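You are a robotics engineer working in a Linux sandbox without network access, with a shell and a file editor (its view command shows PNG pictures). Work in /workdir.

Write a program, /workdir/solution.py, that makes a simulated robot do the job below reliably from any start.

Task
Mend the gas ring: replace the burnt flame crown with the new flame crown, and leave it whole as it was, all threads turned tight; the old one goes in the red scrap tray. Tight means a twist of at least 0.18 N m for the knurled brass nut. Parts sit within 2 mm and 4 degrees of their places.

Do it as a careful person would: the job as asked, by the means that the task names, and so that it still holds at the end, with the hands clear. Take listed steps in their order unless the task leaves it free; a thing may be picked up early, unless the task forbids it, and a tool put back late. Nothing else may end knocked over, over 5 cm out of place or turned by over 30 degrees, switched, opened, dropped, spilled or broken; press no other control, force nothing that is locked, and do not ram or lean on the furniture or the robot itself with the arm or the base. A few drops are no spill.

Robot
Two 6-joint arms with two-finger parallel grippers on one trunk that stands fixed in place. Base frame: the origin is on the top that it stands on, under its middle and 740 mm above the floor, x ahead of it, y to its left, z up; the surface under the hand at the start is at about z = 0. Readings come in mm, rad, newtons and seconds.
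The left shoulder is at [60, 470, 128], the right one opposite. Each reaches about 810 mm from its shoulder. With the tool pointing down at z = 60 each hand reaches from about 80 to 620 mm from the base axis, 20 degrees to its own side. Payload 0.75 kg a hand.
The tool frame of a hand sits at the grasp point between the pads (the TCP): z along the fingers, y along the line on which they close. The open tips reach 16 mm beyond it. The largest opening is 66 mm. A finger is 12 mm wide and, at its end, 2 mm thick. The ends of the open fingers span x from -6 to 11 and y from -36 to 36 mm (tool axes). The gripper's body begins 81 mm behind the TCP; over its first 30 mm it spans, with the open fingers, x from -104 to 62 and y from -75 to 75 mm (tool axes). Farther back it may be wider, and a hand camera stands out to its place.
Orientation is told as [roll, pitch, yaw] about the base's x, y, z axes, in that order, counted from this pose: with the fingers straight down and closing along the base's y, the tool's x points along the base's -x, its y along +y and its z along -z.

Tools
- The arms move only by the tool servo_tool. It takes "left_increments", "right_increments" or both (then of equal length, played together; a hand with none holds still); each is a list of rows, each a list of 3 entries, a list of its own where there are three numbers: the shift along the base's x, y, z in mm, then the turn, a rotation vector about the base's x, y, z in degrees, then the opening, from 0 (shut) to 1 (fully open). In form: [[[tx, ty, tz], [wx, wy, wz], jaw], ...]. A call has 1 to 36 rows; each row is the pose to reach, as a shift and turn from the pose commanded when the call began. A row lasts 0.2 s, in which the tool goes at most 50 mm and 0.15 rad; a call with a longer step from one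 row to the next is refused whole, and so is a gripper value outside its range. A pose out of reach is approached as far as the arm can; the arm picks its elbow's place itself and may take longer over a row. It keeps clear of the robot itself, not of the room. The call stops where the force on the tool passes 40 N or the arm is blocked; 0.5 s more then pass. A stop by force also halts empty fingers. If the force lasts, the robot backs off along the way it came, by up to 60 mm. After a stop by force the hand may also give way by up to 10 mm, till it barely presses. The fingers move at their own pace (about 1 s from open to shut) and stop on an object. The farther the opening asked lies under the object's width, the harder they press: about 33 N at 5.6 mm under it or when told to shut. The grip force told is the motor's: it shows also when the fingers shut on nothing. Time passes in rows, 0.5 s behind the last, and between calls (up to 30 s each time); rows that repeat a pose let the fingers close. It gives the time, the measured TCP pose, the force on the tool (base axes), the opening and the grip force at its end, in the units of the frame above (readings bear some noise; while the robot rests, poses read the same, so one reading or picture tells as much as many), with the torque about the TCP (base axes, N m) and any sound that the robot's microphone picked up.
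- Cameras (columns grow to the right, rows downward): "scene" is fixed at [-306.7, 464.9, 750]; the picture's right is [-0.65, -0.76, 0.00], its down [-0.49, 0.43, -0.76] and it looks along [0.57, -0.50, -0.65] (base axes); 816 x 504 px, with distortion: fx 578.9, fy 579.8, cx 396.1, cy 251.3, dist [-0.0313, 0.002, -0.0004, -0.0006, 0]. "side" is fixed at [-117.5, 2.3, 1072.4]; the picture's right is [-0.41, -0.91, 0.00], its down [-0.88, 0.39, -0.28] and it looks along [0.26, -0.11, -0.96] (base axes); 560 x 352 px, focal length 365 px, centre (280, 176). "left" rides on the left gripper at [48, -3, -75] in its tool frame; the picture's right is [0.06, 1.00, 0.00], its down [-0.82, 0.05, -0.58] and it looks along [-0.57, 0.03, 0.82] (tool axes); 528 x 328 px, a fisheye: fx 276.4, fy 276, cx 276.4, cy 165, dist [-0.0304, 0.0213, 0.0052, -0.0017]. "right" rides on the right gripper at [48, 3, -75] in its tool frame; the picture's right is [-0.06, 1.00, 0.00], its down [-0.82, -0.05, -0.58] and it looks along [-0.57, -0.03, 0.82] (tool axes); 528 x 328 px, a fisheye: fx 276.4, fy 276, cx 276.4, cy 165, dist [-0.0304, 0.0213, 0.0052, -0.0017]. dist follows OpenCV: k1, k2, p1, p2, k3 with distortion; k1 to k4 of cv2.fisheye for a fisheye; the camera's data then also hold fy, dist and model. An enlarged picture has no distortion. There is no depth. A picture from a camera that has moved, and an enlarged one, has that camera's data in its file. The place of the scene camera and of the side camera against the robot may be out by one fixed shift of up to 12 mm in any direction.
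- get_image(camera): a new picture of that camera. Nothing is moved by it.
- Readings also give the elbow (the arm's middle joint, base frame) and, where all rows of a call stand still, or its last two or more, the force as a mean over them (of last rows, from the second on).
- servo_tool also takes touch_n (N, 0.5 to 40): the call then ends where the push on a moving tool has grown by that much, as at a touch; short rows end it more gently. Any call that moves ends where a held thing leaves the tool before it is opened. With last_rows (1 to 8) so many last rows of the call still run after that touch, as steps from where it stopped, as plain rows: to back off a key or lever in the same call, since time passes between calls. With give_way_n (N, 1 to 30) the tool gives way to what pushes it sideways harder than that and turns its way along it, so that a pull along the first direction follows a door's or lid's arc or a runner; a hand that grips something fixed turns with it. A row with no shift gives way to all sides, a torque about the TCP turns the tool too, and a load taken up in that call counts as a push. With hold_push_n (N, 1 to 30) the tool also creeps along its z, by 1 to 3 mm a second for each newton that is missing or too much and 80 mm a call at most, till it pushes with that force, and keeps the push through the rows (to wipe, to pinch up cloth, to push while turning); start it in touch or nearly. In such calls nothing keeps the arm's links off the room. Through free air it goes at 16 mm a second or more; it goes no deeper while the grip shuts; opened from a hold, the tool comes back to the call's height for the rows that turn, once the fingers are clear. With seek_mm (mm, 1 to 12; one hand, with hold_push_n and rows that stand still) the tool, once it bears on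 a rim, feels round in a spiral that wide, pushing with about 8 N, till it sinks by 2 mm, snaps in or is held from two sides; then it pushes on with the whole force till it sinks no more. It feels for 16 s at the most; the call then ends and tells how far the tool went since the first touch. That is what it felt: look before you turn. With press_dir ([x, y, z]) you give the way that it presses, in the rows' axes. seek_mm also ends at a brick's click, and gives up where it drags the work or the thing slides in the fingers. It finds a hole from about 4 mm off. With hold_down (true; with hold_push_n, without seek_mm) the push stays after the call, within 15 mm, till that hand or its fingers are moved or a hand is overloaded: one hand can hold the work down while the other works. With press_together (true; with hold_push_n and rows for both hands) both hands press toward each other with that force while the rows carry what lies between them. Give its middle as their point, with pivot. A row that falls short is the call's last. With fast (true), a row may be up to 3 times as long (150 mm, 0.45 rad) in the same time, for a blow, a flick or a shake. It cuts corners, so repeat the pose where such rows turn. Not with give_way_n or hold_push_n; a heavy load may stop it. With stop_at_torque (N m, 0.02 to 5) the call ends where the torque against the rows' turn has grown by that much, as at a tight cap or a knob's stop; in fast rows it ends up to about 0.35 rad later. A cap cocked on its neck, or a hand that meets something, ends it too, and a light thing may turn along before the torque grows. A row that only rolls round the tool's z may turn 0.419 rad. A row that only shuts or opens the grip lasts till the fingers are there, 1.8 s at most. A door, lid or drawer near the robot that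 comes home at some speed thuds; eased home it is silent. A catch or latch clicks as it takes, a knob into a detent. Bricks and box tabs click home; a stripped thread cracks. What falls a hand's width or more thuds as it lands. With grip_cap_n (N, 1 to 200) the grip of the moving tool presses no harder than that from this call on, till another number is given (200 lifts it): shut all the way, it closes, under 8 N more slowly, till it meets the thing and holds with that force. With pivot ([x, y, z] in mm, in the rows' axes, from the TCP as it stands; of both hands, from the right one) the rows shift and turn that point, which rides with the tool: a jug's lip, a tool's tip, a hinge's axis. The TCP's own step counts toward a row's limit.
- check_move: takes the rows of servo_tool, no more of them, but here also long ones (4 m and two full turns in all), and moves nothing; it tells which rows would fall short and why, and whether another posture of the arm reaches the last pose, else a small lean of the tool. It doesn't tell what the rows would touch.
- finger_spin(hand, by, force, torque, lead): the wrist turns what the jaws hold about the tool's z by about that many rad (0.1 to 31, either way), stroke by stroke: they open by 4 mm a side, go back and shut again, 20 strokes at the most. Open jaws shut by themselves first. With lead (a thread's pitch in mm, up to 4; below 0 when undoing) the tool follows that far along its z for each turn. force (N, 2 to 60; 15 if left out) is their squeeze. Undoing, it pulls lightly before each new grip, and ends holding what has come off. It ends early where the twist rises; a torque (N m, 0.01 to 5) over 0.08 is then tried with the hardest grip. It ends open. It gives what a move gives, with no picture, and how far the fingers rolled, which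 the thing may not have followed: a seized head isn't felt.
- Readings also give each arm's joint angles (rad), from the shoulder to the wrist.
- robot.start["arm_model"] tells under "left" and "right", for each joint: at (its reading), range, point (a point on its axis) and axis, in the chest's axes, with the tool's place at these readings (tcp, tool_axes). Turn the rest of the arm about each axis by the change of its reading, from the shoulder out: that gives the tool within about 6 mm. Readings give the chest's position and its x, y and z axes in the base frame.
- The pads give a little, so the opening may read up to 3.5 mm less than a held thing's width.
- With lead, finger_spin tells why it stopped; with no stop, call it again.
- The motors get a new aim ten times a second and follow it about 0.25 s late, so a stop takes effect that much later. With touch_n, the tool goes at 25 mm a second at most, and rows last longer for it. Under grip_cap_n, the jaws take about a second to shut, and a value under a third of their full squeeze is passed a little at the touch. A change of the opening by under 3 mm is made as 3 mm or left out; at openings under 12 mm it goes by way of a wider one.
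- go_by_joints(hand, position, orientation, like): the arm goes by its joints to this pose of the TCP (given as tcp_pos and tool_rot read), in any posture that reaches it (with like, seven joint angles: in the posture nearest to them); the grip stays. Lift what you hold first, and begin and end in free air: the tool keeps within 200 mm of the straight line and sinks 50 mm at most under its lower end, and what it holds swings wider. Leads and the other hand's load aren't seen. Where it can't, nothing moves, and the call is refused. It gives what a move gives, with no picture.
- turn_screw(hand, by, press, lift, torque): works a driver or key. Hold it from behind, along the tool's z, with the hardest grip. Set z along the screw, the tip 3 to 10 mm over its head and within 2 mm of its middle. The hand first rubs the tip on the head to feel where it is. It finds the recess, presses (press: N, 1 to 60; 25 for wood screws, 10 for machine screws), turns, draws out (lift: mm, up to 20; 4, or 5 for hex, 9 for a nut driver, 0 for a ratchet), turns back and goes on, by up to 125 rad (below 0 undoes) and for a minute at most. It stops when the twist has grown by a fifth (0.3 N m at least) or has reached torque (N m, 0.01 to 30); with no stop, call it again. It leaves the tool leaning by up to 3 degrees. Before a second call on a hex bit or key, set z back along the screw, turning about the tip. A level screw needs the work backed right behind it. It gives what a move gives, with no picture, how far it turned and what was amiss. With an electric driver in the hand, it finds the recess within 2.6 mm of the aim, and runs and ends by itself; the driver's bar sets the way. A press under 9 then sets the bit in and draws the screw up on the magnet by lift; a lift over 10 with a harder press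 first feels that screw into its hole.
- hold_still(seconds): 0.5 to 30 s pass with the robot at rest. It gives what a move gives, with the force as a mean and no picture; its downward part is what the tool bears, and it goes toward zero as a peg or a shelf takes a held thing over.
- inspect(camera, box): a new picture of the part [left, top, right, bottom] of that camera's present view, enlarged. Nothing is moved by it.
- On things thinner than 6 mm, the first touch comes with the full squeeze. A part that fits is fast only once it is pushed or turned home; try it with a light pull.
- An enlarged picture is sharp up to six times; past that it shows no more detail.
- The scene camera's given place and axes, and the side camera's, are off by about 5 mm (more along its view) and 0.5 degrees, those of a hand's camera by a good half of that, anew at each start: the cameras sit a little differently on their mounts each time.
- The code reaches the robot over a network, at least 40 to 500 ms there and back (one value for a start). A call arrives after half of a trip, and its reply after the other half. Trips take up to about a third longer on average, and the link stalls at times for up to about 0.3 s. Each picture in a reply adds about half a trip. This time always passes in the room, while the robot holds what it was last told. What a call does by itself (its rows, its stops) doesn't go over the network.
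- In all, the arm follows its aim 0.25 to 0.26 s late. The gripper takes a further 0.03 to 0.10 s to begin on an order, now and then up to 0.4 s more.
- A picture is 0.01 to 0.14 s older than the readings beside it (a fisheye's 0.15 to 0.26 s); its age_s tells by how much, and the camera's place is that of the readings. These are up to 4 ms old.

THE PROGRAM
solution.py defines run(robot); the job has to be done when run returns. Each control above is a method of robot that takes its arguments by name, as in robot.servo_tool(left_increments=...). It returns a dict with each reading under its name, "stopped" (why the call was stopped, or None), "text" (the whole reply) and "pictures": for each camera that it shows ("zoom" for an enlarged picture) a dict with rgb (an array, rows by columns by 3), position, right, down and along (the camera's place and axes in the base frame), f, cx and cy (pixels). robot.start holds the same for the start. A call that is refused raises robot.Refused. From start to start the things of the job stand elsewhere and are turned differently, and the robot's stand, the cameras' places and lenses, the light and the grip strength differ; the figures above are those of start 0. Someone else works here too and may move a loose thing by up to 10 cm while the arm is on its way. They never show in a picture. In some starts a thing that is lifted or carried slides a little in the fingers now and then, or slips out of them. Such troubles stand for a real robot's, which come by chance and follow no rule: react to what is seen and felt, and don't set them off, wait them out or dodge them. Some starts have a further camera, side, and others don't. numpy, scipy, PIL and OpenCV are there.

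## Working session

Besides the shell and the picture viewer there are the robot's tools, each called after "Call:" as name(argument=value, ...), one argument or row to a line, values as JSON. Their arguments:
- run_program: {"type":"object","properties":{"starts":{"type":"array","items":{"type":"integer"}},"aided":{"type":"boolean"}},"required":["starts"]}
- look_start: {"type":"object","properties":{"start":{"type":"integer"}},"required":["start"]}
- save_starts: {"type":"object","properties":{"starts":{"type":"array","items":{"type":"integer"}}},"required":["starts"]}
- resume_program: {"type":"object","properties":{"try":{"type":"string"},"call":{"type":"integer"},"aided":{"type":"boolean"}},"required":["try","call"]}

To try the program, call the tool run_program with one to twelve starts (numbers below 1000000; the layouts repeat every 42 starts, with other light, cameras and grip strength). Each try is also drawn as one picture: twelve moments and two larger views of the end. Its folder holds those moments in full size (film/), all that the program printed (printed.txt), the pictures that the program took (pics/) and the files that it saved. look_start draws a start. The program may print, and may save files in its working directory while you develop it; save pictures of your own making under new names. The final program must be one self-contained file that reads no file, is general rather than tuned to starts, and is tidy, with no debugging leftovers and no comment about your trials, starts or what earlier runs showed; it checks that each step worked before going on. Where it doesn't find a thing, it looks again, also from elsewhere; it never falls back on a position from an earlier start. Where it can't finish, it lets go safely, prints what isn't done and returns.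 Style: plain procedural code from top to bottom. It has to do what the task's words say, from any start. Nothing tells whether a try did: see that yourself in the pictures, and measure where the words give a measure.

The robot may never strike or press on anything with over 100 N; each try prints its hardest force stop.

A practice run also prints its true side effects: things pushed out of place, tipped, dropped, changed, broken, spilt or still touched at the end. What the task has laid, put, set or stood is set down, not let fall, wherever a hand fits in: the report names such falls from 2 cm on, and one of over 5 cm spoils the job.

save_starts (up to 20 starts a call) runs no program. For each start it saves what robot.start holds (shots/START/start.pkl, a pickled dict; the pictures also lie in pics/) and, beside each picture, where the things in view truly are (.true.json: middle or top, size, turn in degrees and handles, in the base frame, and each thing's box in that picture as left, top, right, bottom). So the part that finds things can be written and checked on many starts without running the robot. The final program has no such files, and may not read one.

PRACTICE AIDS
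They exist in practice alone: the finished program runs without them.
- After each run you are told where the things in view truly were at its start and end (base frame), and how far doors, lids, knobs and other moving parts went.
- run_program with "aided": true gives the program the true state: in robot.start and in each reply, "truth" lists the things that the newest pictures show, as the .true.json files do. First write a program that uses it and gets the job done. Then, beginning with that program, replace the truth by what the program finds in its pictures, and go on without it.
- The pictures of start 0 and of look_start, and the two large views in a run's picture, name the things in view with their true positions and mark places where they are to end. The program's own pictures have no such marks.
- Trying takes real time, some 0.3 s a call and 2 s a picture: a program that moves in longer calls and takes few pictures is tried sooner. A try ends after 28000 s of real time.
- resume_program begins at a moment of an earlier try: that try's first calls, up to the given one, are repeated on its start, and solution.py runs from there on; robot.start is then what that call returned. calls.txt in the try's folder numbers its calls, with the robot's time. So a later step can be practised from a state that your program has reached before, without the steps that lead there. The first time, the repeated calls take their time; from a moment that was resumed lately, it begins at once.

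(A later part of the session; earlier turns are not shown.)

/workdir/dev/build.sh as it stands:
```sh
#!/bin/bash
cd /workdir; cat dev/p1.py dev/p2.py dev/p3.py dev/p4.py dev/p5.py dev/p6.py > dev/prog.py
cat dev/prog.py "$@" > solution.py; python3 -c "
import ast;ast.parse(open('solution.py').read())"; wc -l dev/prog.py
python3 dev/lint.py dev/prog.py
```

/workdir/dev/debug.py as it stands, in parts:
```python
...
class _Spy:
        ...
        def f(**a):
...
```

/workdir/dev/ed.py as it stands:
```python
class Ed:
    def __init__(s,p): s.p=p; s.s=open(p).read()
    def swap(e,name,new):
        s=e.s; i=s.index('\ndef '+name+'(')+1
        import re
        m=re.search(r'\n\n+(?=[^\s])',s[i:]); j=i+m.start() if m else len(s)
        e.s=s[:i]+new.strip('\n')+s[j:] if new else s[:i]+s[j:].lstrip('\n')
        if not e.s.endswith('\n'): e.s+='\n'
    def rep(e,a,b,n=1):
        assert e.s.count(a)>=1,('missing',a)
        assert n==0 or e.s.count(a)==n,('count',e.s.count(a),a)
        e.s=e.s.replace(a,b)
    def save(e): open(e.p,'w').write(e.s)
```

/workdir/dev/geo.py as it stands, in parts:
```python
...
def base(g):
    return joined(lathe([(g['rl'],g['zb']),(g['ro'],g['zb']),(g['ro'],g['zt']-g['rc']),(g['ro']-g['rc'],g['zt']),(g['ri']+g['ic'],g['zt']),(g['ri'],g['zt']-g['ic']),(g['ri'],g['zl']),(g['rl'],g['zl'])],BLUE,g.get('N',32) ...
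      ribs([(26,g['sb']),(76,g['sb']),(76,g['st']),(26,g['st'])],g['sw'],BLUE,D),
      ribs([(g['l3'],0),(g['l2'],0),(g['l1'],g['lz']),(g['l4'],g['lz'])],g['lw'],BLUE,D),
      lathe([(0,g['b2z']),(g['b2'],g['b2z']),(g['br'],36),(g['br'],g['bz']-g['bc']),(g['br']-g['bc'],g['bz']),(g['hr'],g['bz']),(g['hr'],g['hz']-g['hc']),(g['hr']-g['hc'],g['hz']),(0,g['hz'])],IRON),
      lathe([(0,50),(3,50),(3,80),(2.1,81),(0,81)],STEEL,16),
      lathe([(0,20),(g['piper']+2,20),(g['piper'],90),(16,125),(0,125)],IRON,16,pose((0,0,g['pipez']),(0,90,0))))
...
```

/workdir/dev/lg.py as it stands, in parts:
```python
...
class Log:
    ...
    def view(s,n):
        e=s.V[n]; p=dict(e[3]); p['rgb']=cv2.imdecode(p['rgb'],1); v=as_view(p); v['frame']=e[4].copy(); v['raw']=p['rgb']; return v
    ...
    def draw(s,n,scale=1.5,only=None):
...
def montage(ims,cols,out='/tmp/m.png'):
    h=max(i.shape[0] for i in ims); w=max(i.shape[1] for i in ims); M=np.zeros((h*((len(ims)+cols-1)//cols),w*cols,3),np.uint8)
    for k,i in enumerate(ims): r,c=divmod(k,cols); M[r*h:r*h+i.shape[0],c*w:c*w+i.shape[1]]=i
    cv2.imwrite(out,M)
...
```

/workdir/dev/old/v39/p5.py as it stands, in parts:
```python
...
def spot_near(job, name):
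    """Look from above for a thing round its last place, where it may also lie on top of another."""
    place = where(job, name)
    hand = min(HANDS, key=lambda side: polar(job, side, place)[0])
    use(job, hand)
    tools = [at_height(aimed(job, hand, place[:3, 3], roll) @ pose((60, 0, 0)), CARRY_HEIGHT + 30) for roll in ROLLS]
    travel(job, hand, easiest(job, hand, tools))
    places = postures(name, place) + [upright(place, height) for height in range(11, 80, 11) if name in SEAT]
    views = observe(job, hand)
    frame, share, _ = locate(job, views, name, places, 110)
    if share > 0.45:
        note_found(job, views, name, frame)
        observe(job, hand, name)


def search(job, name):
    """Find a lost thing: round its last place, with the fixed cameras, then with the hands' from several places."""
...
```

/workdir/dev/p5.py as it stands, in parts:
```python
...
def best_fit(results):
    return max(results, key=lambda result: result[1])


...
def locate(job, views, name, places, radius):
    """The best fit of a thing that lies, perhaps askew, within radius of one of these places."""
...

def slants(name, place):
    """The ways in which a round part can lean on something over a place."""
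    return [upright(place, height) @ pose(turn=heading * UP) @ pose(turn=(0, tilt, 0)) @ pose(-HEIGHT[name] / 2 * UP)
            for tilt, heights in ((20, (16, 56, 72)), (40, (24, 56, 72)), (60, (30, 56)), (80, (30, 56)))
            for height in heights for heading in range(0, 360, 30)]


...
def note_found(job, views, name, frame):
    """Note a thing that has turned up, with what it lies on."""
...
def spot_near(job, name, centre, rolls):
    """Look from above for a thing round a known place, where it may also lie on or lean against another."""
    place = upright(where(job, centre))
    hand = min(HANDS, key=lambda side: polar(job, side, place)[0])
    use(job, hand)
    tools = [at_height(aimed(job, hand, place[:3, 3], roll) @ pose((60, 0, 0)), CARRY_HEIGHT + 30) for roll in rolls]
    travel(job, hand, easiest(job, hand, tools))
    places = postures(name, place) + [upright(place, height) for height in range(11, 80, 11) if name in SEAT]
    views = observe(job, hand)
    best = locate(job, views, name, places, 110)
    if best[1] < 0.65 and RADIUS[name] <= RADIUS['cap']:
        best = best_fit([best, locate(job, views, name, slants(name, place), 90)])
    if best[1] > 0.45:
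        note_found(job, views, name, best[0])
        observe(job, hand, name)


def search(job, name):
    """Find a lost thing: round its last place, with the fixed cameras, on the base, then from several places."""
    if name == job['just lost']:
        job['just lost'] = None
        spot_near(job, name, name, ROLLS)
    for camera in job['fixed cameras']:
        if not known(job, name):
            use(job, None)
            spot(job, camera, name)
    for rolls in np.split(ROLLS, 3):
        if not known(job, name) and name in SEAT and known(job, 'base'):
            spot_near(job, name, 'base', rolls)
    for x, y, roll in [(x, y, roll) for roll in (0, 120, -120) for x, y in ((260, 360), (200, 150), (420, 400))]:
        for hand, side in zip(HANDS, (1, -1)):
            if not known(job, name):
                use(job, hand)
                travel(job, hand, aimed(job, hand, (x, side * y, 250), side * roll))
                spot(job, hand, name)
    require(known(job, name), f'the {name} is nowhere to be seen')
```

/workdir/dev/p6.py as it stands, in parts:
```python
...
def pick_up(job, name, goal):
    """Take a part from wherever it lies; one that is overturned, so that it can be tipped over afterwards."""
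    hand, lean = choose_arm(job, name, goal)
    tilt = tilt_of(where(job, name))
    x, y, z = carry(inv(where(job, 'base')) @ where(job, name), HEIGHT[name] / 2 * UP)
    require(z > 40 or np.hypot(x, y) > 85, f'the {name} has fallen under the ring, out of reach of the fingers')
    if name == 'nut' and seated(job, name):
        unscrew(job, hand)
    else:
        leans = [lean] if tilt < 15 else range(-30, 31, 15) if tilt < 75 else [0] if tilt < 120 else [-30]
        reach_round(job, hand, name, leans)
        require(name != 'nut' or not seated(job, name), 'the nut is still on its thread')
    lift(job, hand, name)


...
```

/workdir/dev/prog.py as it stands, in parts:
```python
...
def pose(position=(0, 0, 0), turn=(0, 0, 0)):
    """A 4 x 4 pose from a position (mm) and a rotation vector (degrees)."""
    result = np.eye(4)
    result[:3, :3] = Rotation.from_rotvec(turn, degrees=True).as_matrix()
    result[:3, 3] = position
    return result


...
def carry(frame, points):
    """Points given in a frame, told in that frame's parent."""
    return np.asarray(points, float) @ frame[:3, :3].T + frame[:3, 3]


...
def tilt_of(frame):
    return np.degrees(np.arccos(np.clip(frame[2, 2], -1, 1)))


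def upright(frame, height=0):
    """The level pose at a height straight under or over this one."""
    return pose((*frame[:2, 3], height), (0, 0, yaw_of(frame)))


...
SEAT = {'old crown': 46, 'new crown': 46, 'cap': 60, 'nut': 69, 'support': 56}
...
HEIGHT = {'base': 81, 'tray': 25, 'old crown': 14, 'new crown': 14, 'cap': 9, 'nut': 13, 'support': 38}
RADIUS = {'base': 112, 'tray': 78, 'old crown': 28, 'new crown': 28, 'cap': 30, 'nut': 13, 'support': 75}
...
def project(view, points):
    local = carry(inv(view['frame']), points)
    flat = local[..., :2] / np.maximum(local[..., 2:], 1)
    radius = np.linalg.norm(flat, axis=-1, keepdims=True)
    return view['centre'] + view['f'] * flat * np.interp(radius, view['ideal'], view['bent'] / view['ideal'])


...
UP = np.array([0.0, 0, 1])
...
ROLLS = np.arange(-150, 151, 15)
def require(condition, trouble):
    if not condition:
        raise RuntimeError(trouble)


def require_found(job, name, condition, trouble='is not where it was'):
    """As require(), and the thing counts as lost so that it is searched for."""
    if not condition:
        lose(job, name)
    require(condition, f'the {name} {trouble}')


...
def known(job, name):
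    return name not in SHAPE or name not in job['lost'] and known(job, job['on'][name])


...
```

Call:
run_program(
  starts=[131,152,168,169,170,172,174,176,178,180,183,184],
  aided=true,
)

```text
start 131: the program ran to its end; ended at 1258 s after 915 calls; force stops 0; side effects: none; picture: runs/041_start131/film.png
truly, at the start (base frame, mm): cast iron gas ring middle [253.0, -60.0, 41.0], turned -103.0 degrees; new flame crown middle [307.0, 263.0, 7.0], turned 130.0 degrees; enamel burner cap middle [262.0, -21.0, 65.0], turned -103.0 degrees; pan support middle [262.0, -21.0, 75.0], turned -103.0 degrees; knurled brass nut middle [262.0, -21.0, 76.0], turned -103.0 degrees; burnt flame crown middle [262.0, -21.0, 53.0], turned -103.0 degrees; scrap top [434.0, -307.0, 4.0], turned -57.0 degrees; leaflet middle [575.0, 110.0, 133.0], turned -92.0 degrees; red scrap tray middle [434.0, -307.0, 13.0], turned -57.0 degrees
truly, at the end (base frame, mm): cast iron gas ring middle [251.0, -64.0, 41.0], turned -103.0 degrees; new flame crown middle [259.0, -25.0, 53.0], turned 137.0 degrees; enamel burner cap middle [259.0, -25.0, 64.0], turned -149.0 degrees; pan support middle [259.0, -26.0, 75.0], turned -103.0 degrees; knurled brass nut middle [260.0, -25.0, 75.0], turned -162.0 degrees; burnt flame crown middle [435.0, -307.0, 11.0], turned -148.0 degrees; scrap top [434.0, -307.0, 4.0], turned -57.0 degrees; red scrap tray middle [434.0, -307.0, 13.0], turned -57.0 degrees; short mould end middle [360.0, 582.0, 35.0], turned 0.0 degrees; draining block middle [360.0, 610.0, 10.0], turned -90.0 degrees; short mould end middle [360.0, 638.0, 35.0], turned 0.0 degrees; leaflet middle [575.0, 110.0, 133.0], turned -92.0 degrees
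The gas ring is mended.
calls 915 cpu 125

start 152: the program ran to its end; ended at 1092 s after 872 calls; force stops 0; side effects: none; picture: runs/041_start152/film.png
truly, at the start (base frame, mm): cast iron gas ring middle [298.0, 61.0, 41.0], turned -59.0 degrees; new flame crown middle [434.0, 347.0, 7.0], turned 59.0 degrees; enamel burner cap middle [277.0, 95.0, 65.0], turned -59.0 degrees; pan support middle [277.0, 95.0, 75.0], turned -59.0 degrees; knurled brass nut middle [277.0, 95.0, 76.0], turned -59.0 degrees; burnt flame crown middle [277.0, 95.0, 53.0], turned -59.0 degrees; scrap top [265.0, -412.0, 4.0], turned -97.0 degrees; leaflet middle [580.0, 62.0, 133.0], turned -84.0 degrees; red scrap tray middle [265.0, -412.0, 13.0], turned -97.0 degrees
truly, at the end (base frame, mm): cast iron gas ring middle [298.0, 62.0, 41.0], turned -59.0 degrees; new flame crown middle [277.0, 96.0, 53.0], turned 1.0 degrees; enamel burner cap middle [277.0, 95.0, 64.0], turned -26.0 degrees; pan support middle [277.0, 95.0, 75.0], turned -59.0 degrees; knurled brass nut middle [277.0, 96.0, 75.0], turned -103.0 degrees; burnt flame crown middle [264.0, -415.0, 11.0], turned -113.0 degrees; scrap top [265.0, -412.0, 4.0], turned -97.0 degrees; red scrap tray middle [265.0, -412.0, 13.0], turned -97.0 degrees; short mould end middle [360.0, 582.0, 35.0], turned 0.0 degrees; draining block middle [360.0, 610.0, 10.0], turned -90.0 degrees; short mould end middle [360.0, 638.0, 35.0], turned 0.0 degrees
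Bringing the cap to the base: the cap slipped out of the fingers.
Bringing the nut to the base: the nut slipped out of the fingers.
The gas ring is mended.
calls 872 cpu 54

start 168: the program ran to its end; ended at 1201 s after 944 calls; force stops 0; side effects: none; picture: runs/041_start168/film.png
truly, at the start (base frame, mm): cast iron gas ring middle [268.0, -57.0, 41.0], turned -117.0 degrees; new flame crown middle [196.0, 329.0, 7.0], turned 173.0 degrees; enamel burner cap middle [287.0, -21.0, 65.0], turned -117.0 degrees; pan support middle [287.0, -21.0, 75.0], turned -117.0 degrees; knurled brass nut middle [287.0, -21.0, 76.0], turned -117.0 degrees; burnt flame crown middle [287.0, -21.0, 53.0], turned -117.0 degrees; scrap top [304.0, -487.0, 4.0], turned -72.0 degrees; leaflet middle [534.0, -191.0, 133.0], turned -88.0 degrees; red scrap tray middle [304.0, -487.0, 13.0], turned -72.0 degrees
truly, at the end (base frame, mm): cast iron gas ring middle [268.0, -59.0, 41.0], turned -117.0 degrees; new flame crown middle [286.0, -24.0, 53.0], turned 154.0 degrees; enamel burner cap middle [286.0, -23.0, 64.0], turned -116.0 degrees; pan support middle [287.0, -24.0, 75.0], turned -116.0 degrees; knurled brass nut middle [286.0, -23.0, 75.0], turned 14.0 degrees; burnt flame crown middle [305.0, -487.0, 11.0], turned -176.0 degrees; scrap top [304.0, -487.0, 4.0], turned -72.0 degrees; short mould end middle [360.0, 482.0, 35.0], turned 0.0 degrees; red scrap tray middle [304.0, -487.0, 13.0], turned -72.0 degrees; short mould end middle [360.0, 538.0, 35.0], turned 0.0 degrees; draining block middle [360.0, 510.0, 10.0], turned -90.0 degrees; leaflet middle [534.0, -191.0, 133.0], turned -88.0 degrees
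The gas ring is mended.
calls 944 cpu 63

start 169: the program ran to its end; ended at 1126 s after 832 calls; force stops 0; side effects: none; picture: runs/041_start169/film.png
truly, at the start (base frame, mm): cast iron gas ring middle [280.0, -131.0, 41.0], turned -98.0 degrees; new flame crown middle [109.0, 45.0, 7.0], turned 32.0 degrees; enamel burner cap middle [286.0, -91.0, 65.0], turned -98.0 degrees; pan support middle [286.0, -91.0, 75.0], turned -98.0 degrees; knurled brass nut middle [286.0, -91.0, 76.0], turned -98.0 degrees; burnt flame crown middle [286.0, -91.0, 53.0], turned -98.0 degrees; scrap top [260.0, -417.0, 4.0], turned -100.0 degrees; short mould end middle [310.0, 582.0, 35.0], turned 0.0 degrees; short mould end middle [310.0, 638.0, 35.0], turned 0.0 degrees; draining block middle [310.0, 610.0, 10.0], turned -90.0 degrees; red scrap tray middle [260.0, -417.0, 13.0], turned -100.0 degrees
truly, at the end (base frame, mm): cast iron gas ring middle [280.0, -132.0, 41.0], turned -98.0 degrees; new flame crown middle [285.0, -92.0, 53.0], turned -7.0 degrees; enamel burner cap middle [285.0, -91.0, 64.0], turned -66.0 degrees; pan support middle [285.0, -92.0, 75.0], turned -98.0 degrees; knurled brass nut middle [285.0, -92.0, 75.0], turned 137.0 degrees; burnt flame crown middle [256.0, -415.0, 11.0], turned -143.0 degrees; scrap top [260.0, -417.0, 4.0], turned -100.0 degrees; red scrap tray middle [260.0, -417.0, 13.0], turned -100.0 degrees; short mould end middle [310.0, 582.0, 35.0], turned 0.0 degrees; draining block middle [310.0, 610.0, 10.0], turned -90.0 degrees; short mould end middle [310.0, 638.0, 35.0], turned 0.0 degrees
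The gas ring is mended.
calls 832 cpu 54

start 170: the program ran to its end; ended at 972 s after 818 calls; force stops 0; side effects: none; picture: runs/041_start170/film.png
truly, at the start (base frame, mm): cast iron gas ring middle [261.0, -66.0, 41.0], turned -98.0 degrees; new flame crown middle [176.0, 185.0, 7.0], turned -41.0 degrees; enamel burner cap middle [267.0, -26.0, 65.0], turned -98.0 degrees; pan support middle [267.0, -26.0, 75.0], turned -98.0 degrees; knurled brass nut middle [267.0, -26.0, 76.0], turned -98.0 degrees; burnt flame crown middle [267.0, -26.0, 53.0], turned -98.0 degrees; scrap top [491.0, -404.0, 4.0], turned -62.0 degrees; leaflet middle [559.0, 15.0, 133.0], turned -82.0 degrees; red scrap tray middle [491.0, -404.0, 13.0], turned -62.0 degrees
truly, at the end (base frame, mm): cast iron gas ring middle [259.0, -70.0, 41.0], turned -97.0 degrees; new flame crown middle [264.0, -30.0, 53.0], turned -37.0 degrees; enamel burner cap middle [264.0, -30.0, 64.0], turned -92.0 degrees; pan support middle [263.0, -30.0, 75.0], turned -97.0 degrees; knurled brass nut middle [264.0, -30.0, 75.0], turned 149.0 degrees; burnt flame crown middle [492.0, -405.0, 11.0], turned -152.0 degrees; scrap top [491.0, -404.0, 4.0], turned -62.0 degrees; short mould end middle [360.0, 582.0, 35.0], turned 0.0 degrees; red scrap tray middle [491.0, -404.0, 13.0], turned -62.0 degrees; draining block middle [360.0, 610.0, 10.0], turned -90.0 degrees
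The gas ring is mended.
calls 818 cpu 53

start 172: the program ran to its end; ended at 1115 s after 811 calls; force stops 0; side effects: none; picture: runs/041_start172/film.png
truly, at the start (base frame, mm): cast iron gas ring middle [244.0, 36.0, 41.0], turned -145.0 degrees; new flame crown middle [311.0, 325.0, 7.0], turned 26.0 degrees; enamel burner cap middle [277.0, 59.0, 65.0], turned -145.0 degrees; pan support middle [277.0, 59.0, 75.0], turned -145.0 degrees; knurled brass nut middle [277.0, 59.0, 76.0], turned -145.0 degrees; burnt flame crown middle [277.0, 59.0, 53.0], turned -145.0 degrees; scrap top [331.0, -389.0, 4.0], turned -126.0 degrees; leaflet middle [598.0, -120.0, 133.0], turned -83.0 degrees; red scrap tray middle [331.0, -389.0, 13.0], turned -126.0 degrees
truly, at the end (base frame, mm): cast iron gas ring middle [244.0, 37.0, 41.0], turned -145.0 degrees; new flame crown middle [276.0, 59.0, 53.0], turned -25.0 degrees; enamel burner cap middle [277.0, 59.0, 64.0], turned -66.0 degrees; pan support middle [276.0, 60.0, 75.0], turned -145.0 degrees; knurled brass nut middle [277.0, 60.0, 75.0], turned -10.0 degrees; burnt flame crown middle [330.0, -388.0, 11.0], turned 159.0 degrees; scrap top [332.0, -389.0, 4.0], turned -126.0 degrees; red scrap tray middle [332.0, -389.0, 13.0], turned -126.0 degrees; short mould end middle [360.0, 582.0, 35.0], turned 0.0 degrees; draining block middle [360.0, 610.0, 10.0], turned -90.0 degrees; short mould end middle [360.0, 638.0, 35.0], turned 0.0 degrees; leaflet middle [598.0, -120.0, 133.0], turned -83.0 degrees
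The gas ring is mended.
calls 811 cpu 58

start 174: the program ran to its end; ended at 1132 s after 969 calls; force stops 0; side effects: none; picture: runs/041_start174/film.png
truly, at the start (base frame, mm): cast iron gas ring middle [291.0, -23.0, 41.0], turned -93.0 degrees; new flame crown middle [319.0, 269.0, 7.0], turned -146.0 degrees; enamel burner cap middle [293.0, 17.0, 65.0], turned -93.0 degrees; pan support middle [293.0, 17.0, 75.0], turned -93.0 degrees; knurled brass nut middle [293.0, 17.0, 76.0], turned -93.0 degrees; burnt flame crown middle [293.0, 17.0, 53.0], turned -93.0 degrees; scrap top [266.0, -338.0, 4.0], turned -54.0 degrees; red scrap tray middle [266.0, -338.0, 13.0], turned -54.0 degrees; leaflet middle [614.0, 35.0, 133.0], turned -90.0 degrees
truly, at the end (base frame, mm): cast iron gas ring middle [288.0, -17.0, 41.0], turned -93.0 degrees; new flame crown middle [290.0, 24.0, 53.0], turned -168.0 degrees; enamel burner cap middle [290.0, 23.0, 64.0], turned -158.0 degrees; pan support middle [290.0, 23.0, 75.0], turned -93.0 degrees; knurled brass nut middle [290.0, 23.0, 75.0], turned 137.0 degrees; burnt flame crown middle [266.0, -339.0, 11.0], turned -131.0 degrees; scrap top [266.0, -338.0, 4.0], turned -54.0 degrees; red scrap tray middle [266.0, -338.0, 13.0], turned -54.0 degrees; short mould end middle [360.0, 582.0, 35.0], turned 0.0 degrees; draining block middle [360.0, 610.0, 10.0], turned -90.0 degrees; short mould end middle [360.0, 638.0, 35.0], turned 0.0 degrees
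Bringing the new crown to the base: the new crown slipped out of the fingers.
Bringing the support to the base: the support does not lie right.
The gas ring is mended.
calls 969 cpu 67

start 176: the program ran to its end; ended at 1395 s after 819 calls; force stops 0; side effects: none; picture: runs/041_start176/film.png
truly, at the start (base frame, mm): cast iron gas ring middle [218.0, -65.0, 41.0], turned -44.0 degrees; new flame crown middle [324.0, 211.0, 7.0], turned 53.0 degrees; enamel burner cap middle [189.0, -37.0, 65.0], turned -44.0 degrees; pan support middle [189.0, -37.0, 75.0], turned -44.0 degrees; knurled brass nut middle [189.0, -37.0, 76.0], turned -44.0 degrees; burnt flame crown middle [189.0, -37.0, 53.0], turned -44.0 degrees; scrap top [292.0, -403.0, 4.0], turned -85.0 degrees; leaflet middle [569.0, -122.0, 133.0], turned -99.0 degrees; red scrap tray middle [292.0, -403.0, 13.0], turned -85.0 degrees
truly, at the end (base frame, mm): cast iron gas ring middle [217.0, -66.0, 41.0], turned -44.0 degrees; new flame crown middle [189.0, -38.0, 53.0], turned 31.0 degrees; enamel burner cap middle [189.0, -37.0, 64.0], turned -43.0 degrees; pan support middle [189.0, -38.0, 75.0], turned -45.0 degrees; knurled brass nut middle [189.0, -38.0, 75.0], turned 65.0 degrees; burnt flame crown middle [293.0, -403.0, 11.0], turned -100.0 degrees; scrap top [292.0, -403.0, 4.0], turned -85.0 degrees; red scrap tray middle [292.0, -403.0, 13.0], turned -85.0 degrees; leaflet middle [569.0, -122.0, 133.0], turned -99.0 degrees
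The gas ring is mended.
calls 819 cpu 55

start 178: the program ran to its end; ended at 1296 s after 821 calls; force stops 0; side effects: none; picture: runs/041_start178/film.png
truly, at the start (base frame, mm): cast iron gas ring middle [279.0, -52.0, 41.0], turned -123.0 degrees; new flame crown middle [175.0, 206.0, 7.0], turned -48.0 degrees; enamel burner cap middle [301.0, -18.0, 65.0], turned -123.0 degrees; pan support middle [301.0, -18.0, 75.0], turned -123.0 degrees; knurled brass nut middle [301.0, -18.0, 76.0], turned -123.0 degrees; burnt flame crown middle [301.0, -18.0, 53.0], turned -123.0 degrees; scrap top [238.0, -374.0, 4.0], turned -75.0 degrees; leaflet middle [589.0, -185.0, 133.0], turned -88.0 degrees; red scrap tray middle [238.0, -374.0, 13.0], turned -75.0 degrees; short mould end middle [360.0, 482.0, 35.0], turned 0.0 degrees
truly, at the end (base frame, mm): cast iron gas ring middle [277.0, -55.0, 41.0], turned -123.0 degrees; new flame crown middle [300.0, -22.0, 53.0], turned -50.0 degrees; enamel burner cap middle [300.0, -22.0, 64.0], turned -93.0 degrees; pan support middle [299.0, -22.0, 75.0], turned -124.0 degrees; knurled brass nut middle [300.0, -22.0, 75.0], turned 45.0 degrees; burnt flame crown middle [234.0, -372.0, 11.0], turned -164.0 degrees; scrap top [238.0, -374.0, 4.0], turned -75.0 degrees; red scrap tray middle [238.0, -374.0, 13.0], turned -75.0 degrees; short mould end middle [360.0, 482.0, 35.0], turned 0.0 degrees; short mould end middle [360.0, 538.0, 35.0], turned 0.0 degrees; draining block middle [360.0, 510.0, 10.0], turned -90.0 degrees; leaflet middle [589.0, -185.0, 133.0], turned -88.0 degrees
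The gas ring is mended.
calls 821 cpu 61

start 180: the program ran to its end; ended at 1300 s after 827 calls; force stops 0; side effects: none; picture: runs/041_start180/film.png
truly, at the start (base frame, mm): cast iron gas ring middle [266.0, 20.0, 41.0], turned -64.0 degrees; new flame crown middle [363.0, 305.0, 7.0], turned -120.0 degrees; enamel burner cap middle [248.0, 56.0, 65.0], turned -64.0 degrees; pan support middle [248.0, 56.0, 75.0], turned -64.0 degrees; knurled brass nut middle [248.0, 56.0, 76.0], turned -64.0 degrees; burnt flame crown middle [248.0, 56.0, 53.0], turned -64.0 degrees; scrap top [234.0, -285.0, 4.0], turned -94.0 degrees; leaflet middle [565.0, -135.0, 133.0], turned -88.0 degrees; red scrap tray middle [234.0, -285.0, 13.0], turned -94.0 degrees; short mould end middle [360.0, 582.0, 35.0], turned 0.0 degrees; draining block middle [360.0, 610.0, 10.0], turned -90.0 degrees
truly, at the end (base frame, mm): cast iron gas ring middle [264.0, 24.0, 41.0], turned -64.0 degrees; new flame crown middle [246.0, 60.0, 53.0], turned -154.0 degrees; enamel burner cap middle [246.0, 61.0, 64.0], turned -91.0 degrees; pan support middle [246.0, 60.0, 75.0], turned -64.0 degrees; knurled brass nut middle [246.0, 61.0, 75.0], turned -174.0 degrees; burnt flame crown middle [233.0, -285.0, 11.0], turned -80.0 degrees; scrap top [234.0, -285.0, 4.0], turned -94.0 degrees; red scrap tray middle [234.0, -285.0, 13.0], turned -94.0 degrees; short mould end middle [360.0, 582.0, 35.0], turned 0.0 degrees; draining block middle [360.0, 610.0, 10.0], turned -90.0 degrees; short mould end middle [360.0, 638.0, 35.0], turned 0.0 degrees; leaflet middle [565.0, -135.0, 133.0], turned -88.0 degrees
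The gas ring is mended.
calls 827 cpu 56

start 183: the program ran to its end; ended at 1134 s after 927 calls; force stops 0; side effects: none; picture: runs/041_start183/film.png
truly, at the start (base frame, mm): cast iron gas ring middle [258.0, -57.0, 41.0], turned -77.0 degrees; new flame crown middle [512.0, 239.0, 7.0], turned -96.0 degrees; enamel burner cap middle [249.0, -17.0, 65.0], turned -77.0 degrees; pan support middle [249.0, -17.0, 75.0], turned -77.0 degrees; knurled brass nut middle [249.0, -17.0, 76.0], turned -77.0 degrees; burnt flame crown middle [249.0, -17.0, 53.0], turned -77.0 degrees; scrap top [388.0, -354.0, 4.0], turned -93.0 degrees; red scrap tray middle [388.0, -354.0, 13.0], turned -93.0 degrees; leaflet middle [609.0, -62.0, 133.0], turned -88.0 degrees
truly, at the end (base frame, mm): cast iron gas ring middle [256.0, -59.0, 41.0], turned -76.0 degrees; new flame crown middle [247.0, -20.0, 53.0], turned -137.0 degrees; enamel burner cap middle [247.0, -20.0, 64.0], turned -72.0 degrees; pan support middle [248.0, -20.0, 75.0], turned -76.0 degrees; knurled brass nut middle [247.0, -20.0, 75.0], turned -172.0 degrees; burnt flame crown middle [388.0, -352.0, 11.0], turned -123.0 degrees; scrap top [388.0, -354.0, 4.0], turned -93.0 degrees; red scrap tray middle [388.0, -354.0, 13.0], turned -93.0 degrees; short mould end middle [360.0, 582.0, 35.0], turned 0.0 degrees; draining block middle [360.0, 610.0, 10.0], turned -90.0 degrees
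Bringing the support to the base: the support does not lie right.
The gas ring is mended.
calls 927 cpu 69

start 184: the program ran to its end; ended at 765 s after 512 calls; force stops 0; side effects: none; picture: runs/041_start184/film.png
truly, at the start (base frame, mm): cast iron gas ring middle [282.0, -27.0, 41.0], turned -135.0 degrees; new flame crown middle [491.0, 395.0, 7.0], turned -104.0 degrees; enamel burner cap middle [310.0, 2.0, 65.0], turned -135.0 degrees; pan support middle [310.0, 2.0, 75.0], turned -135.0 degrees; knurled brass nut middle [310.0, 2.0, 76.0], turned -135.0 degrees; burnt flame crown middle [310.0, 2.0, 53.0], turned -135.0 degrees; scrap top [226.0, -339.0, 4.0], turned -59.0 degrees; red scrap tray middle [226.0, -339.0, 13.0], turned -59.0 degrees; leaflet middle [603.0, -74.0, 133.0], turned -91.0 degrees
truly, at the end (base frame, mm): cast iron gas ring middle [281.0, -27.0, 41.0], turned -136.0 degrees; new flame crown middle [491.0, 395.0, 7.0], turned -104.0 degrees; enamel burner cap middle [147.0, 81.0, 5.0], turned -149.0 degrees; pan support middle [227.0, 201.0, 19.0], turned -136.0 degrees; knurled brass nut middle [272.0, -172.0, 7.0], turned -136.0 degrees; burnt flame crown middle [225.0, -340.0, 11.0], turned -163.0 degrees; scrap top [226.0, -339.0, 4.0], turned -59.0 degrees; red scrap tray middle [226.0, -339.0, 13.0], turned -59.0 degrees; short mould end middle [360.0, 582.0, 35.0], turned 0.0 degrees; draining block middle [360.0, 610.0, 10.0], turned -90.0 degrees
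Bringing the support to the table: the new crown is not where it was.
Bringing the support to the table: the support slipped out of the fingers.
Bringing the new crown to the base: the new crown has fallen under the ring, out of reach of the fingers.
Bringing the new crown to the base: the new crown has fallen under the ring, out of reach of the fingers.
Bringing the new crown to the base: the new crown has fallen under the ring, out of reach of the fingers.
Bringing the new crown to the base: the new crown has fallen under the ring, out of reach of the fingers.
Bringing the new crown to the base: the new crown has fallen under the ring, out of reach of the fingers.
Bringing the new crown to the base: the new crown has fallen under the ring, out of reach of the fingers.
Bringing the new crown to the base: the new crown has fallen under the ring, out of reach of the fingers.
Bringing the new crown to the base: the new crown has fallen under the ring, out of reach of the fingers.
Bringing the new crown to the base: the new crown has fallen under the ring, out of reach of the fingers.
Bringing the new crown to the base: the new crown has fallen under the ring, out of reach of the fingers.
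Not done: bringing the new crown to the base.
Not done: bringing the cap to the base.
Not done: bringing the nut to the base.
Not done: bringing the support to the base.
calls 512 cpu 130
```

```bash
cd /workdir && export OPENBLAS_NUM_THREADS=1 && awk '$1<=50' runs/041_start184/trace.txt | grep -v "TRUE\|trim\|settle\|fit fingers\|fit +base\|fit base\|fit +tray" | awk '!/ fit / || $6>0.40' | tr -s ' ' | cut -c1-100 | awk '{k=$1" "$2; c[k]++; if(c[k]<=3) print}' | head -50; python3 - <<'E'
import sys; sys.path.insert(0,'dev')
from lg import *
g=Log('runs/041_start184'); print([ (n,e[2]) for n,e in g.V.items() if n<50])
E
```

```text
 0 bring support table
 0 park left
 1 find_mount left
 2 park right
 3 find_mount right
 4 spot side base
 6 spot side tray
 8 spot side new crown
 12 spot scene new crown
 16 spot_near new crown base [-150 -135 -120 -105 -90 -75 -60]
 18 observe right
 20 fit +new crown q 0.47 n 72 at [347.79 -67.24 30.44] yaw -82.6 moved [ 0.44 -5.63 1.66 -9.91 -6.7
 20 fit +new crown q 0.60 n 67 at [347.86 -67.43 30.85] yaw -65.6 moved [ 0.52 -5.83 2.06 -8.76 -8.0
 20 observe right new crown
 22 TROUBLE the new crown is not where it was
 22 back_off 
 23 jaw 75.9 -> 65.9 0.1 shift [-0.4 0.4 -0.1 0. 0. 0. ]
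 25 jaw 66 -> 65.9 0.0 shift [0. 0.1 0. 0. 0. 0. ]
 26 jaw 75.9 -> 65.9 0.1 shift [0. 0. 0. 0. 0. 0.]
 28 jaw 66 -> 65.9 0.0 shift [-0.1 0. 0. -0. -0. 0. ]
 28 bring support table
 28 spot_near new crown new crown ..
 29 observe right
 31 park right
 33 spot side new crown
 37 spot scene new crown
 40 spot_near new crown base [-150 -135 -120 -105 -90 -75 -60]
 42 observe left
 44 spot_near new crown base [-45 -30 -15 0 15 30 45]
 46 observe left
 48 spot_near new crown base [ 60 75 90 105 120 135 150]
 49 observe left
[(2, 'left'), (4, 'right'), (5, 'side'), (6, 'side'), (7, 'side'), (8, 'side'), (9, 'side'), (10, 'side'), (11, 'side'), (12, 'side'), (13, 'scene'), (14, 'scene'), (15, 'scene'), (16, 'scene'), (19, 'right'), (20, 'right'), (21, 'right'), (22, 'right'), (30, 'right'), (31, 'right'), (34, 'side'), (35, 'side'), (36, 'side'), (37, 'side'), (38, 'scene'), (39, 'scene'), (40, 'scene'), (43, 'left'), (44, 'left'), (47, 'left'), (48, 'left')]
```

```bash
cd /workdir && export OPENBLAS_NUM_THREADS=1 && awk '$1>=49 && $1<=56' runs/041_start184/trace.txt | grep "fit\|observe\|reach" | awk '!/ fit / || $6>0.42' | tr -s ' ' | cut -c1-100 | head; python3 - <<'E'
import sys,copy; sys.path.insert(0,'dev')
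from lg import *
g=Log('runs/041_start184')
ims=[]
for n in (9,13):
    v=g.view(n); im=g.draw(n,1.0); p=project(v,np.array([[491,395,7.]]))[0]; print(p); cv2.circle(im,(int(p[0]),int(p[1])),20,(0,255,255),1); ims.append(im)
montage(ims+[g.draw(50,1.0),g.draw(51,0.6)],2)
E
```

```text
 49 observe left
 51 fit +new crown q 0.48 n 60 at [354.31 19.25 28.27] yaw -112.5 moved [ 1.66 4.35 1.77 15.45 9.75 
 51 observe left new crown
 53 fit +base q 0.82 n 1672 at [315.79 7.13 68.56] yaw -133.3 moved [ 5.11 6.31 -1.44 1.29 -1.8 3.32
 53 fit base q 0.81 n 894 at [315.9 7.13 68.58] yaw -133.3 moved [0.11 0. 0.02 0.01 0.14 0.04]
 53 fit +new crown q 0.45 n 62 at [353.31 17.79 25.32] yaw -117.1 moved [-2.16 -7.87 -2.96 -0.25 1.3
 53 fit +new crown q 0.45 n 67 at [352.76 15.88 24.68] yaw -117.0 moved [-0.61 0.02 -0.59 -4.13 3.77
 53 reach_round left support [0]
[107.18 260.3 ]
[125.98 381.19]
```

View /tmp/m.png

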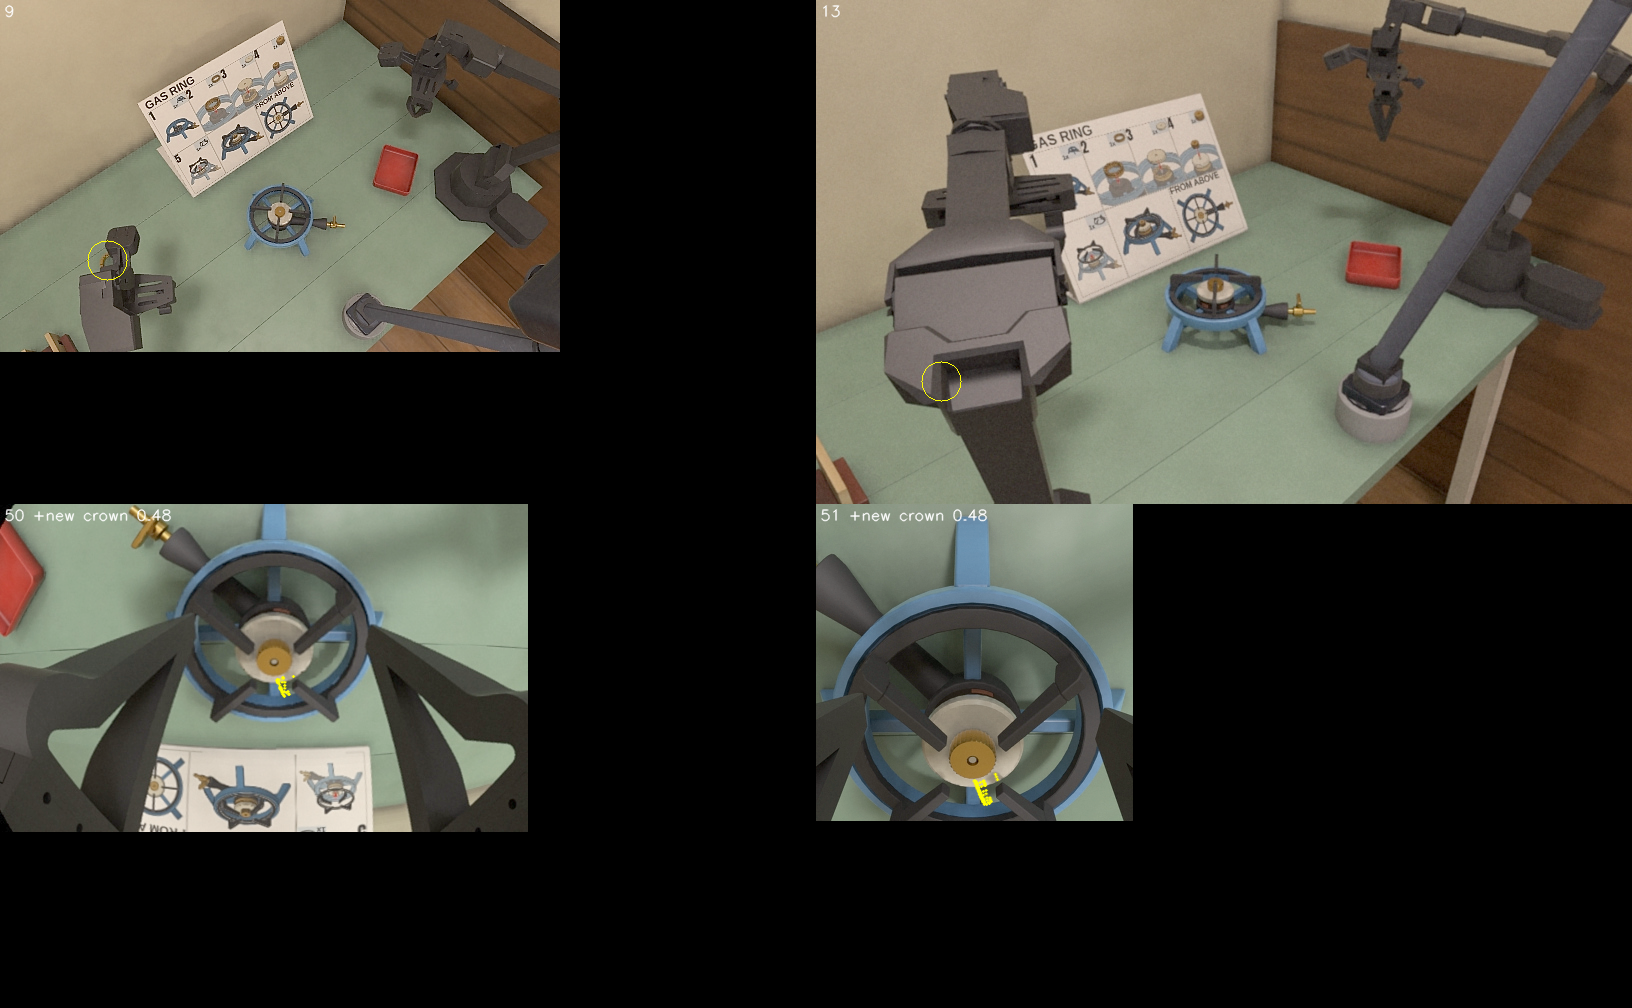

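```bash
cd /workdir && export OPENBLAS_NUM_THREADS=1 && cat > dev/near.py <<'E'
import sys,glob; sys.path.insert(0,'dev')
from lg import *
for run in sys.argv[1:]:
    g=Log(run); E=[e for e in g.L if e[0]=='enter']; out=[]
    for k,e in enumerate(E):
        if e[2]=='spot_near':
            n=[x for x in E[k:] if x[2]=='observe'][0][1]+1; name=e[3][1]
            fs=[f for f in g.F if n in f[3] and f[2]=='+'+name]
            if not fs: continue
            r=max(fs,key=lambda f:f[5][1])[5]; t=g.V[n+1][6][name]
            d=np.linalg.norm(carry(r[0],HEIGHT[name]/2*UP)-np.r_[t[0],np.mean(t[1])])
            out.append('%s %.2f/%d t%.0f:%d d%.0f'%(name[:3],r[1],r[2],tilt_of(r[0]),t[3],d))
    if out: print(run[5:],' | '.join(out))
E
python3 dev/near.py runs/03[6-9]_* runs/04*
```

```text
036_start56 nut 0.57/40 t3:0 d4
036_start59 nut 0.75/57 t4:0 d5
036_start66 new 0.86/175 t0:0 d2
036_start67 new 0.78/253 t0:0 d3
036_start70 new 0.81/242 t2:0 d2
037_start103 sup 0.07/361 t8:85 d161 | sup 0.21/215 t4:80 d113 | sup 0.33/115 t2:74 d198Traceback (most recent call last):
  File "/workdir/dev/near.py", line 7, in <module>
    n=[x for x in E[k:] if x[2]=='observe'][0][1]+1; name=e[3][1]
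      ~~~~~~~~~~~~~~~~~~~~~~~~~~~~~~~~~~~~~^^^
IndexError: list index out of range
```

```bash
cd /workdir && export OPENBLAS_NUM_THREADS=1 && sed -i "s/n=\[x for x in E\[k:\] if x\[2\]=='observe'\]\[0\]\[1\]+1/n=([x for x in E[k:] if x[2]=='observe']+[(0,-5)])[0][1]+1/" dev/near.py && python3 dev/near.py runs/03[7-9]_* runs/04* | cut -c1-330
```

```text
037_start103 sup 0.07/361 t8:85 d161 | sup 0.21/215 t4:80 d113 | sup 0.33/115 t2:74 d198
037_start111 nut 0.80/55 t2:0 d3 | nut 0.80/58 t3:0 d3
037_start96 nut 0.79/70 t2:0 d4 | new 0.83/164 t1:0 d2
037_start99 cap 0.92/144 t0:0 d1 | nut 0.73/55 t1:0 d2
038_start127 cap 0.81/140 t1:0 d4 | nut 0.67/46 t1:0 d13
039_start131 nut 0.73/74 t20:34 d10 | nut 0.84/63 t5:0 d7 | cap 0.32/31 t7:40 d66 | cap 0.15/28 t6:40 d368
039_start133 tra 0.64/134 t1:0 d9
039_start135 cap 0.97/106 t7:0 d12 | nut 0.12/14 t91:0 d207 | sup 0.84/690 t1:0 d15
039_start148 nut 0.87/60 t3:180 d1 | nut 0.82/57 t3:180 d3 | nut 0.57/47 t89:90 d1 | nut 0.87/58 t2:0 d1 | sup 0.92/695 t0:0 d2
039_start152 cap 0.99/104 t7:0 d10 | cap 0.99/106 t7:0 d10 | cap 0.91/109 t6:0 d9
040_start129 cap 0.75/99 t40:38 d18 | cap 0.95/130 t2:2 d5 | cap 0.99/106 t27:27 d6 | cap 0.52/61 t64:113 d5
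040_start144 cap 0.83/133 t8:0 d10 | cap 0.88/78 t64:89 d7
040_start149 cap 0.98/124 t2:2 d9 | cap 1.00/122 t5:5 d11 | cap 0.91/128 t3:2 d11 | cap 0.98/105 t23:23 d11 | old 0.34/166 t61:93 d18 | old 0.62/175 t93:93 d7
040_start154 cap 0.95/130 t5:5 d5 | cap 0.91/129 t5:5 d5 | cap 0.52/87 t44:72 d26 | cap 0.54/82 t42:72 d25 | cap 0.53/79 t41:72 d25 | cap 0.53/81 t40:72 d25
041_start131 new 0.42/62 t79:0 d280 | new 0.27/53 t80:0 d266 | new 0.28/18 t53:0 d242
041_start152 cap 0.92/115 t1:0 d6 | nut 0.87/55 t3:0 d9
041_start174 new 0.77/241 t1:0 d3
041_start184 new 0.60/67 t70:0 d491 | new 0.38/71 t60:0 d413 | new 0.25/30 t79:0 d465 | new 0.27/30 t81:0 d456 | new 0.48/60 t78:0 d406 | sup 0.81/432 t33:33 d6
```

```bash
cd /workdir && export OPENBLAS_NUM_THREADS=1 && python3 - <<'E'
import sys; sys.path.insert(0,'dev')
from ed import Ed
e=Ed('dev/p5.py')
e.swap('slants','''
def slants(name, place):
    """The ways in which a round part can lean on a low thing, or on the base, near a place."""
    return [upright(place, height) @ pose(turn=heading * UP) @ pose(turn=(0, tilt, 0)) @ pose(-HEIGHT[name] / 2 * UP)
            for tilt in (20, 35, 50) for height in (20, 56, 72) for heading in range(0, 360, 30)]
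''')
e.rep("""    best = locate(job, views, name, places, 110)
    if best[1] < 0.65 and RADIUS[name] <= RADIUS['cap']:
        best = best_fit([best, locate(job, views, name, slants(name, place), 90)])
    if best[1] > 0.45:
        note_found(job, views, name, best[0])
""","""    frame, share, _ = locate(job, views, name, places, 110)
    if share < 0.65 and RADIUS[name] <= RADIUS['cap']:
        leaning = locate(job, views, name, slants(name, place), 90)
        frame, share = leaning[:2] if leaning[1] > 0.65 else (frame, share)
    if share > 0.45:
        note_found(job, views, name, frame)
""")
blk='''    for rolls in np.split(ROLLS, 3):
        if not known(job, name) and name in SEAT and known(job, 'base'):
            spot_near(job, name, 'base', rolls)
'''
e.rep(blk,'')
e.rep("    require(known(job, name), f'the {name} is nowhere",blk+"    require(known(job, name), f'the {name} is nowhere")
e.rep("with the fixed cameras, on the base, then from several places.","with the fixed cameras, from several places, and last on the base.")
e.save()
e=Ed('dev/p6.py')
e.rep("""    require(z > 40 or np.hypot(x, y) > 85, f'the {name} has fallen under the ring, out of reach of the fingers')""",
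"""    require_found(job, name, z > 40 or np.hypot(x, y) > 85, 'seems to lie under the ring, out of reach')""")
e.save()
E
dev/build.sh dev/debug.py; rm -rf runs/036_*
```

```text
1242 dev/prog.py
unused: ['run'] long lines: []
```

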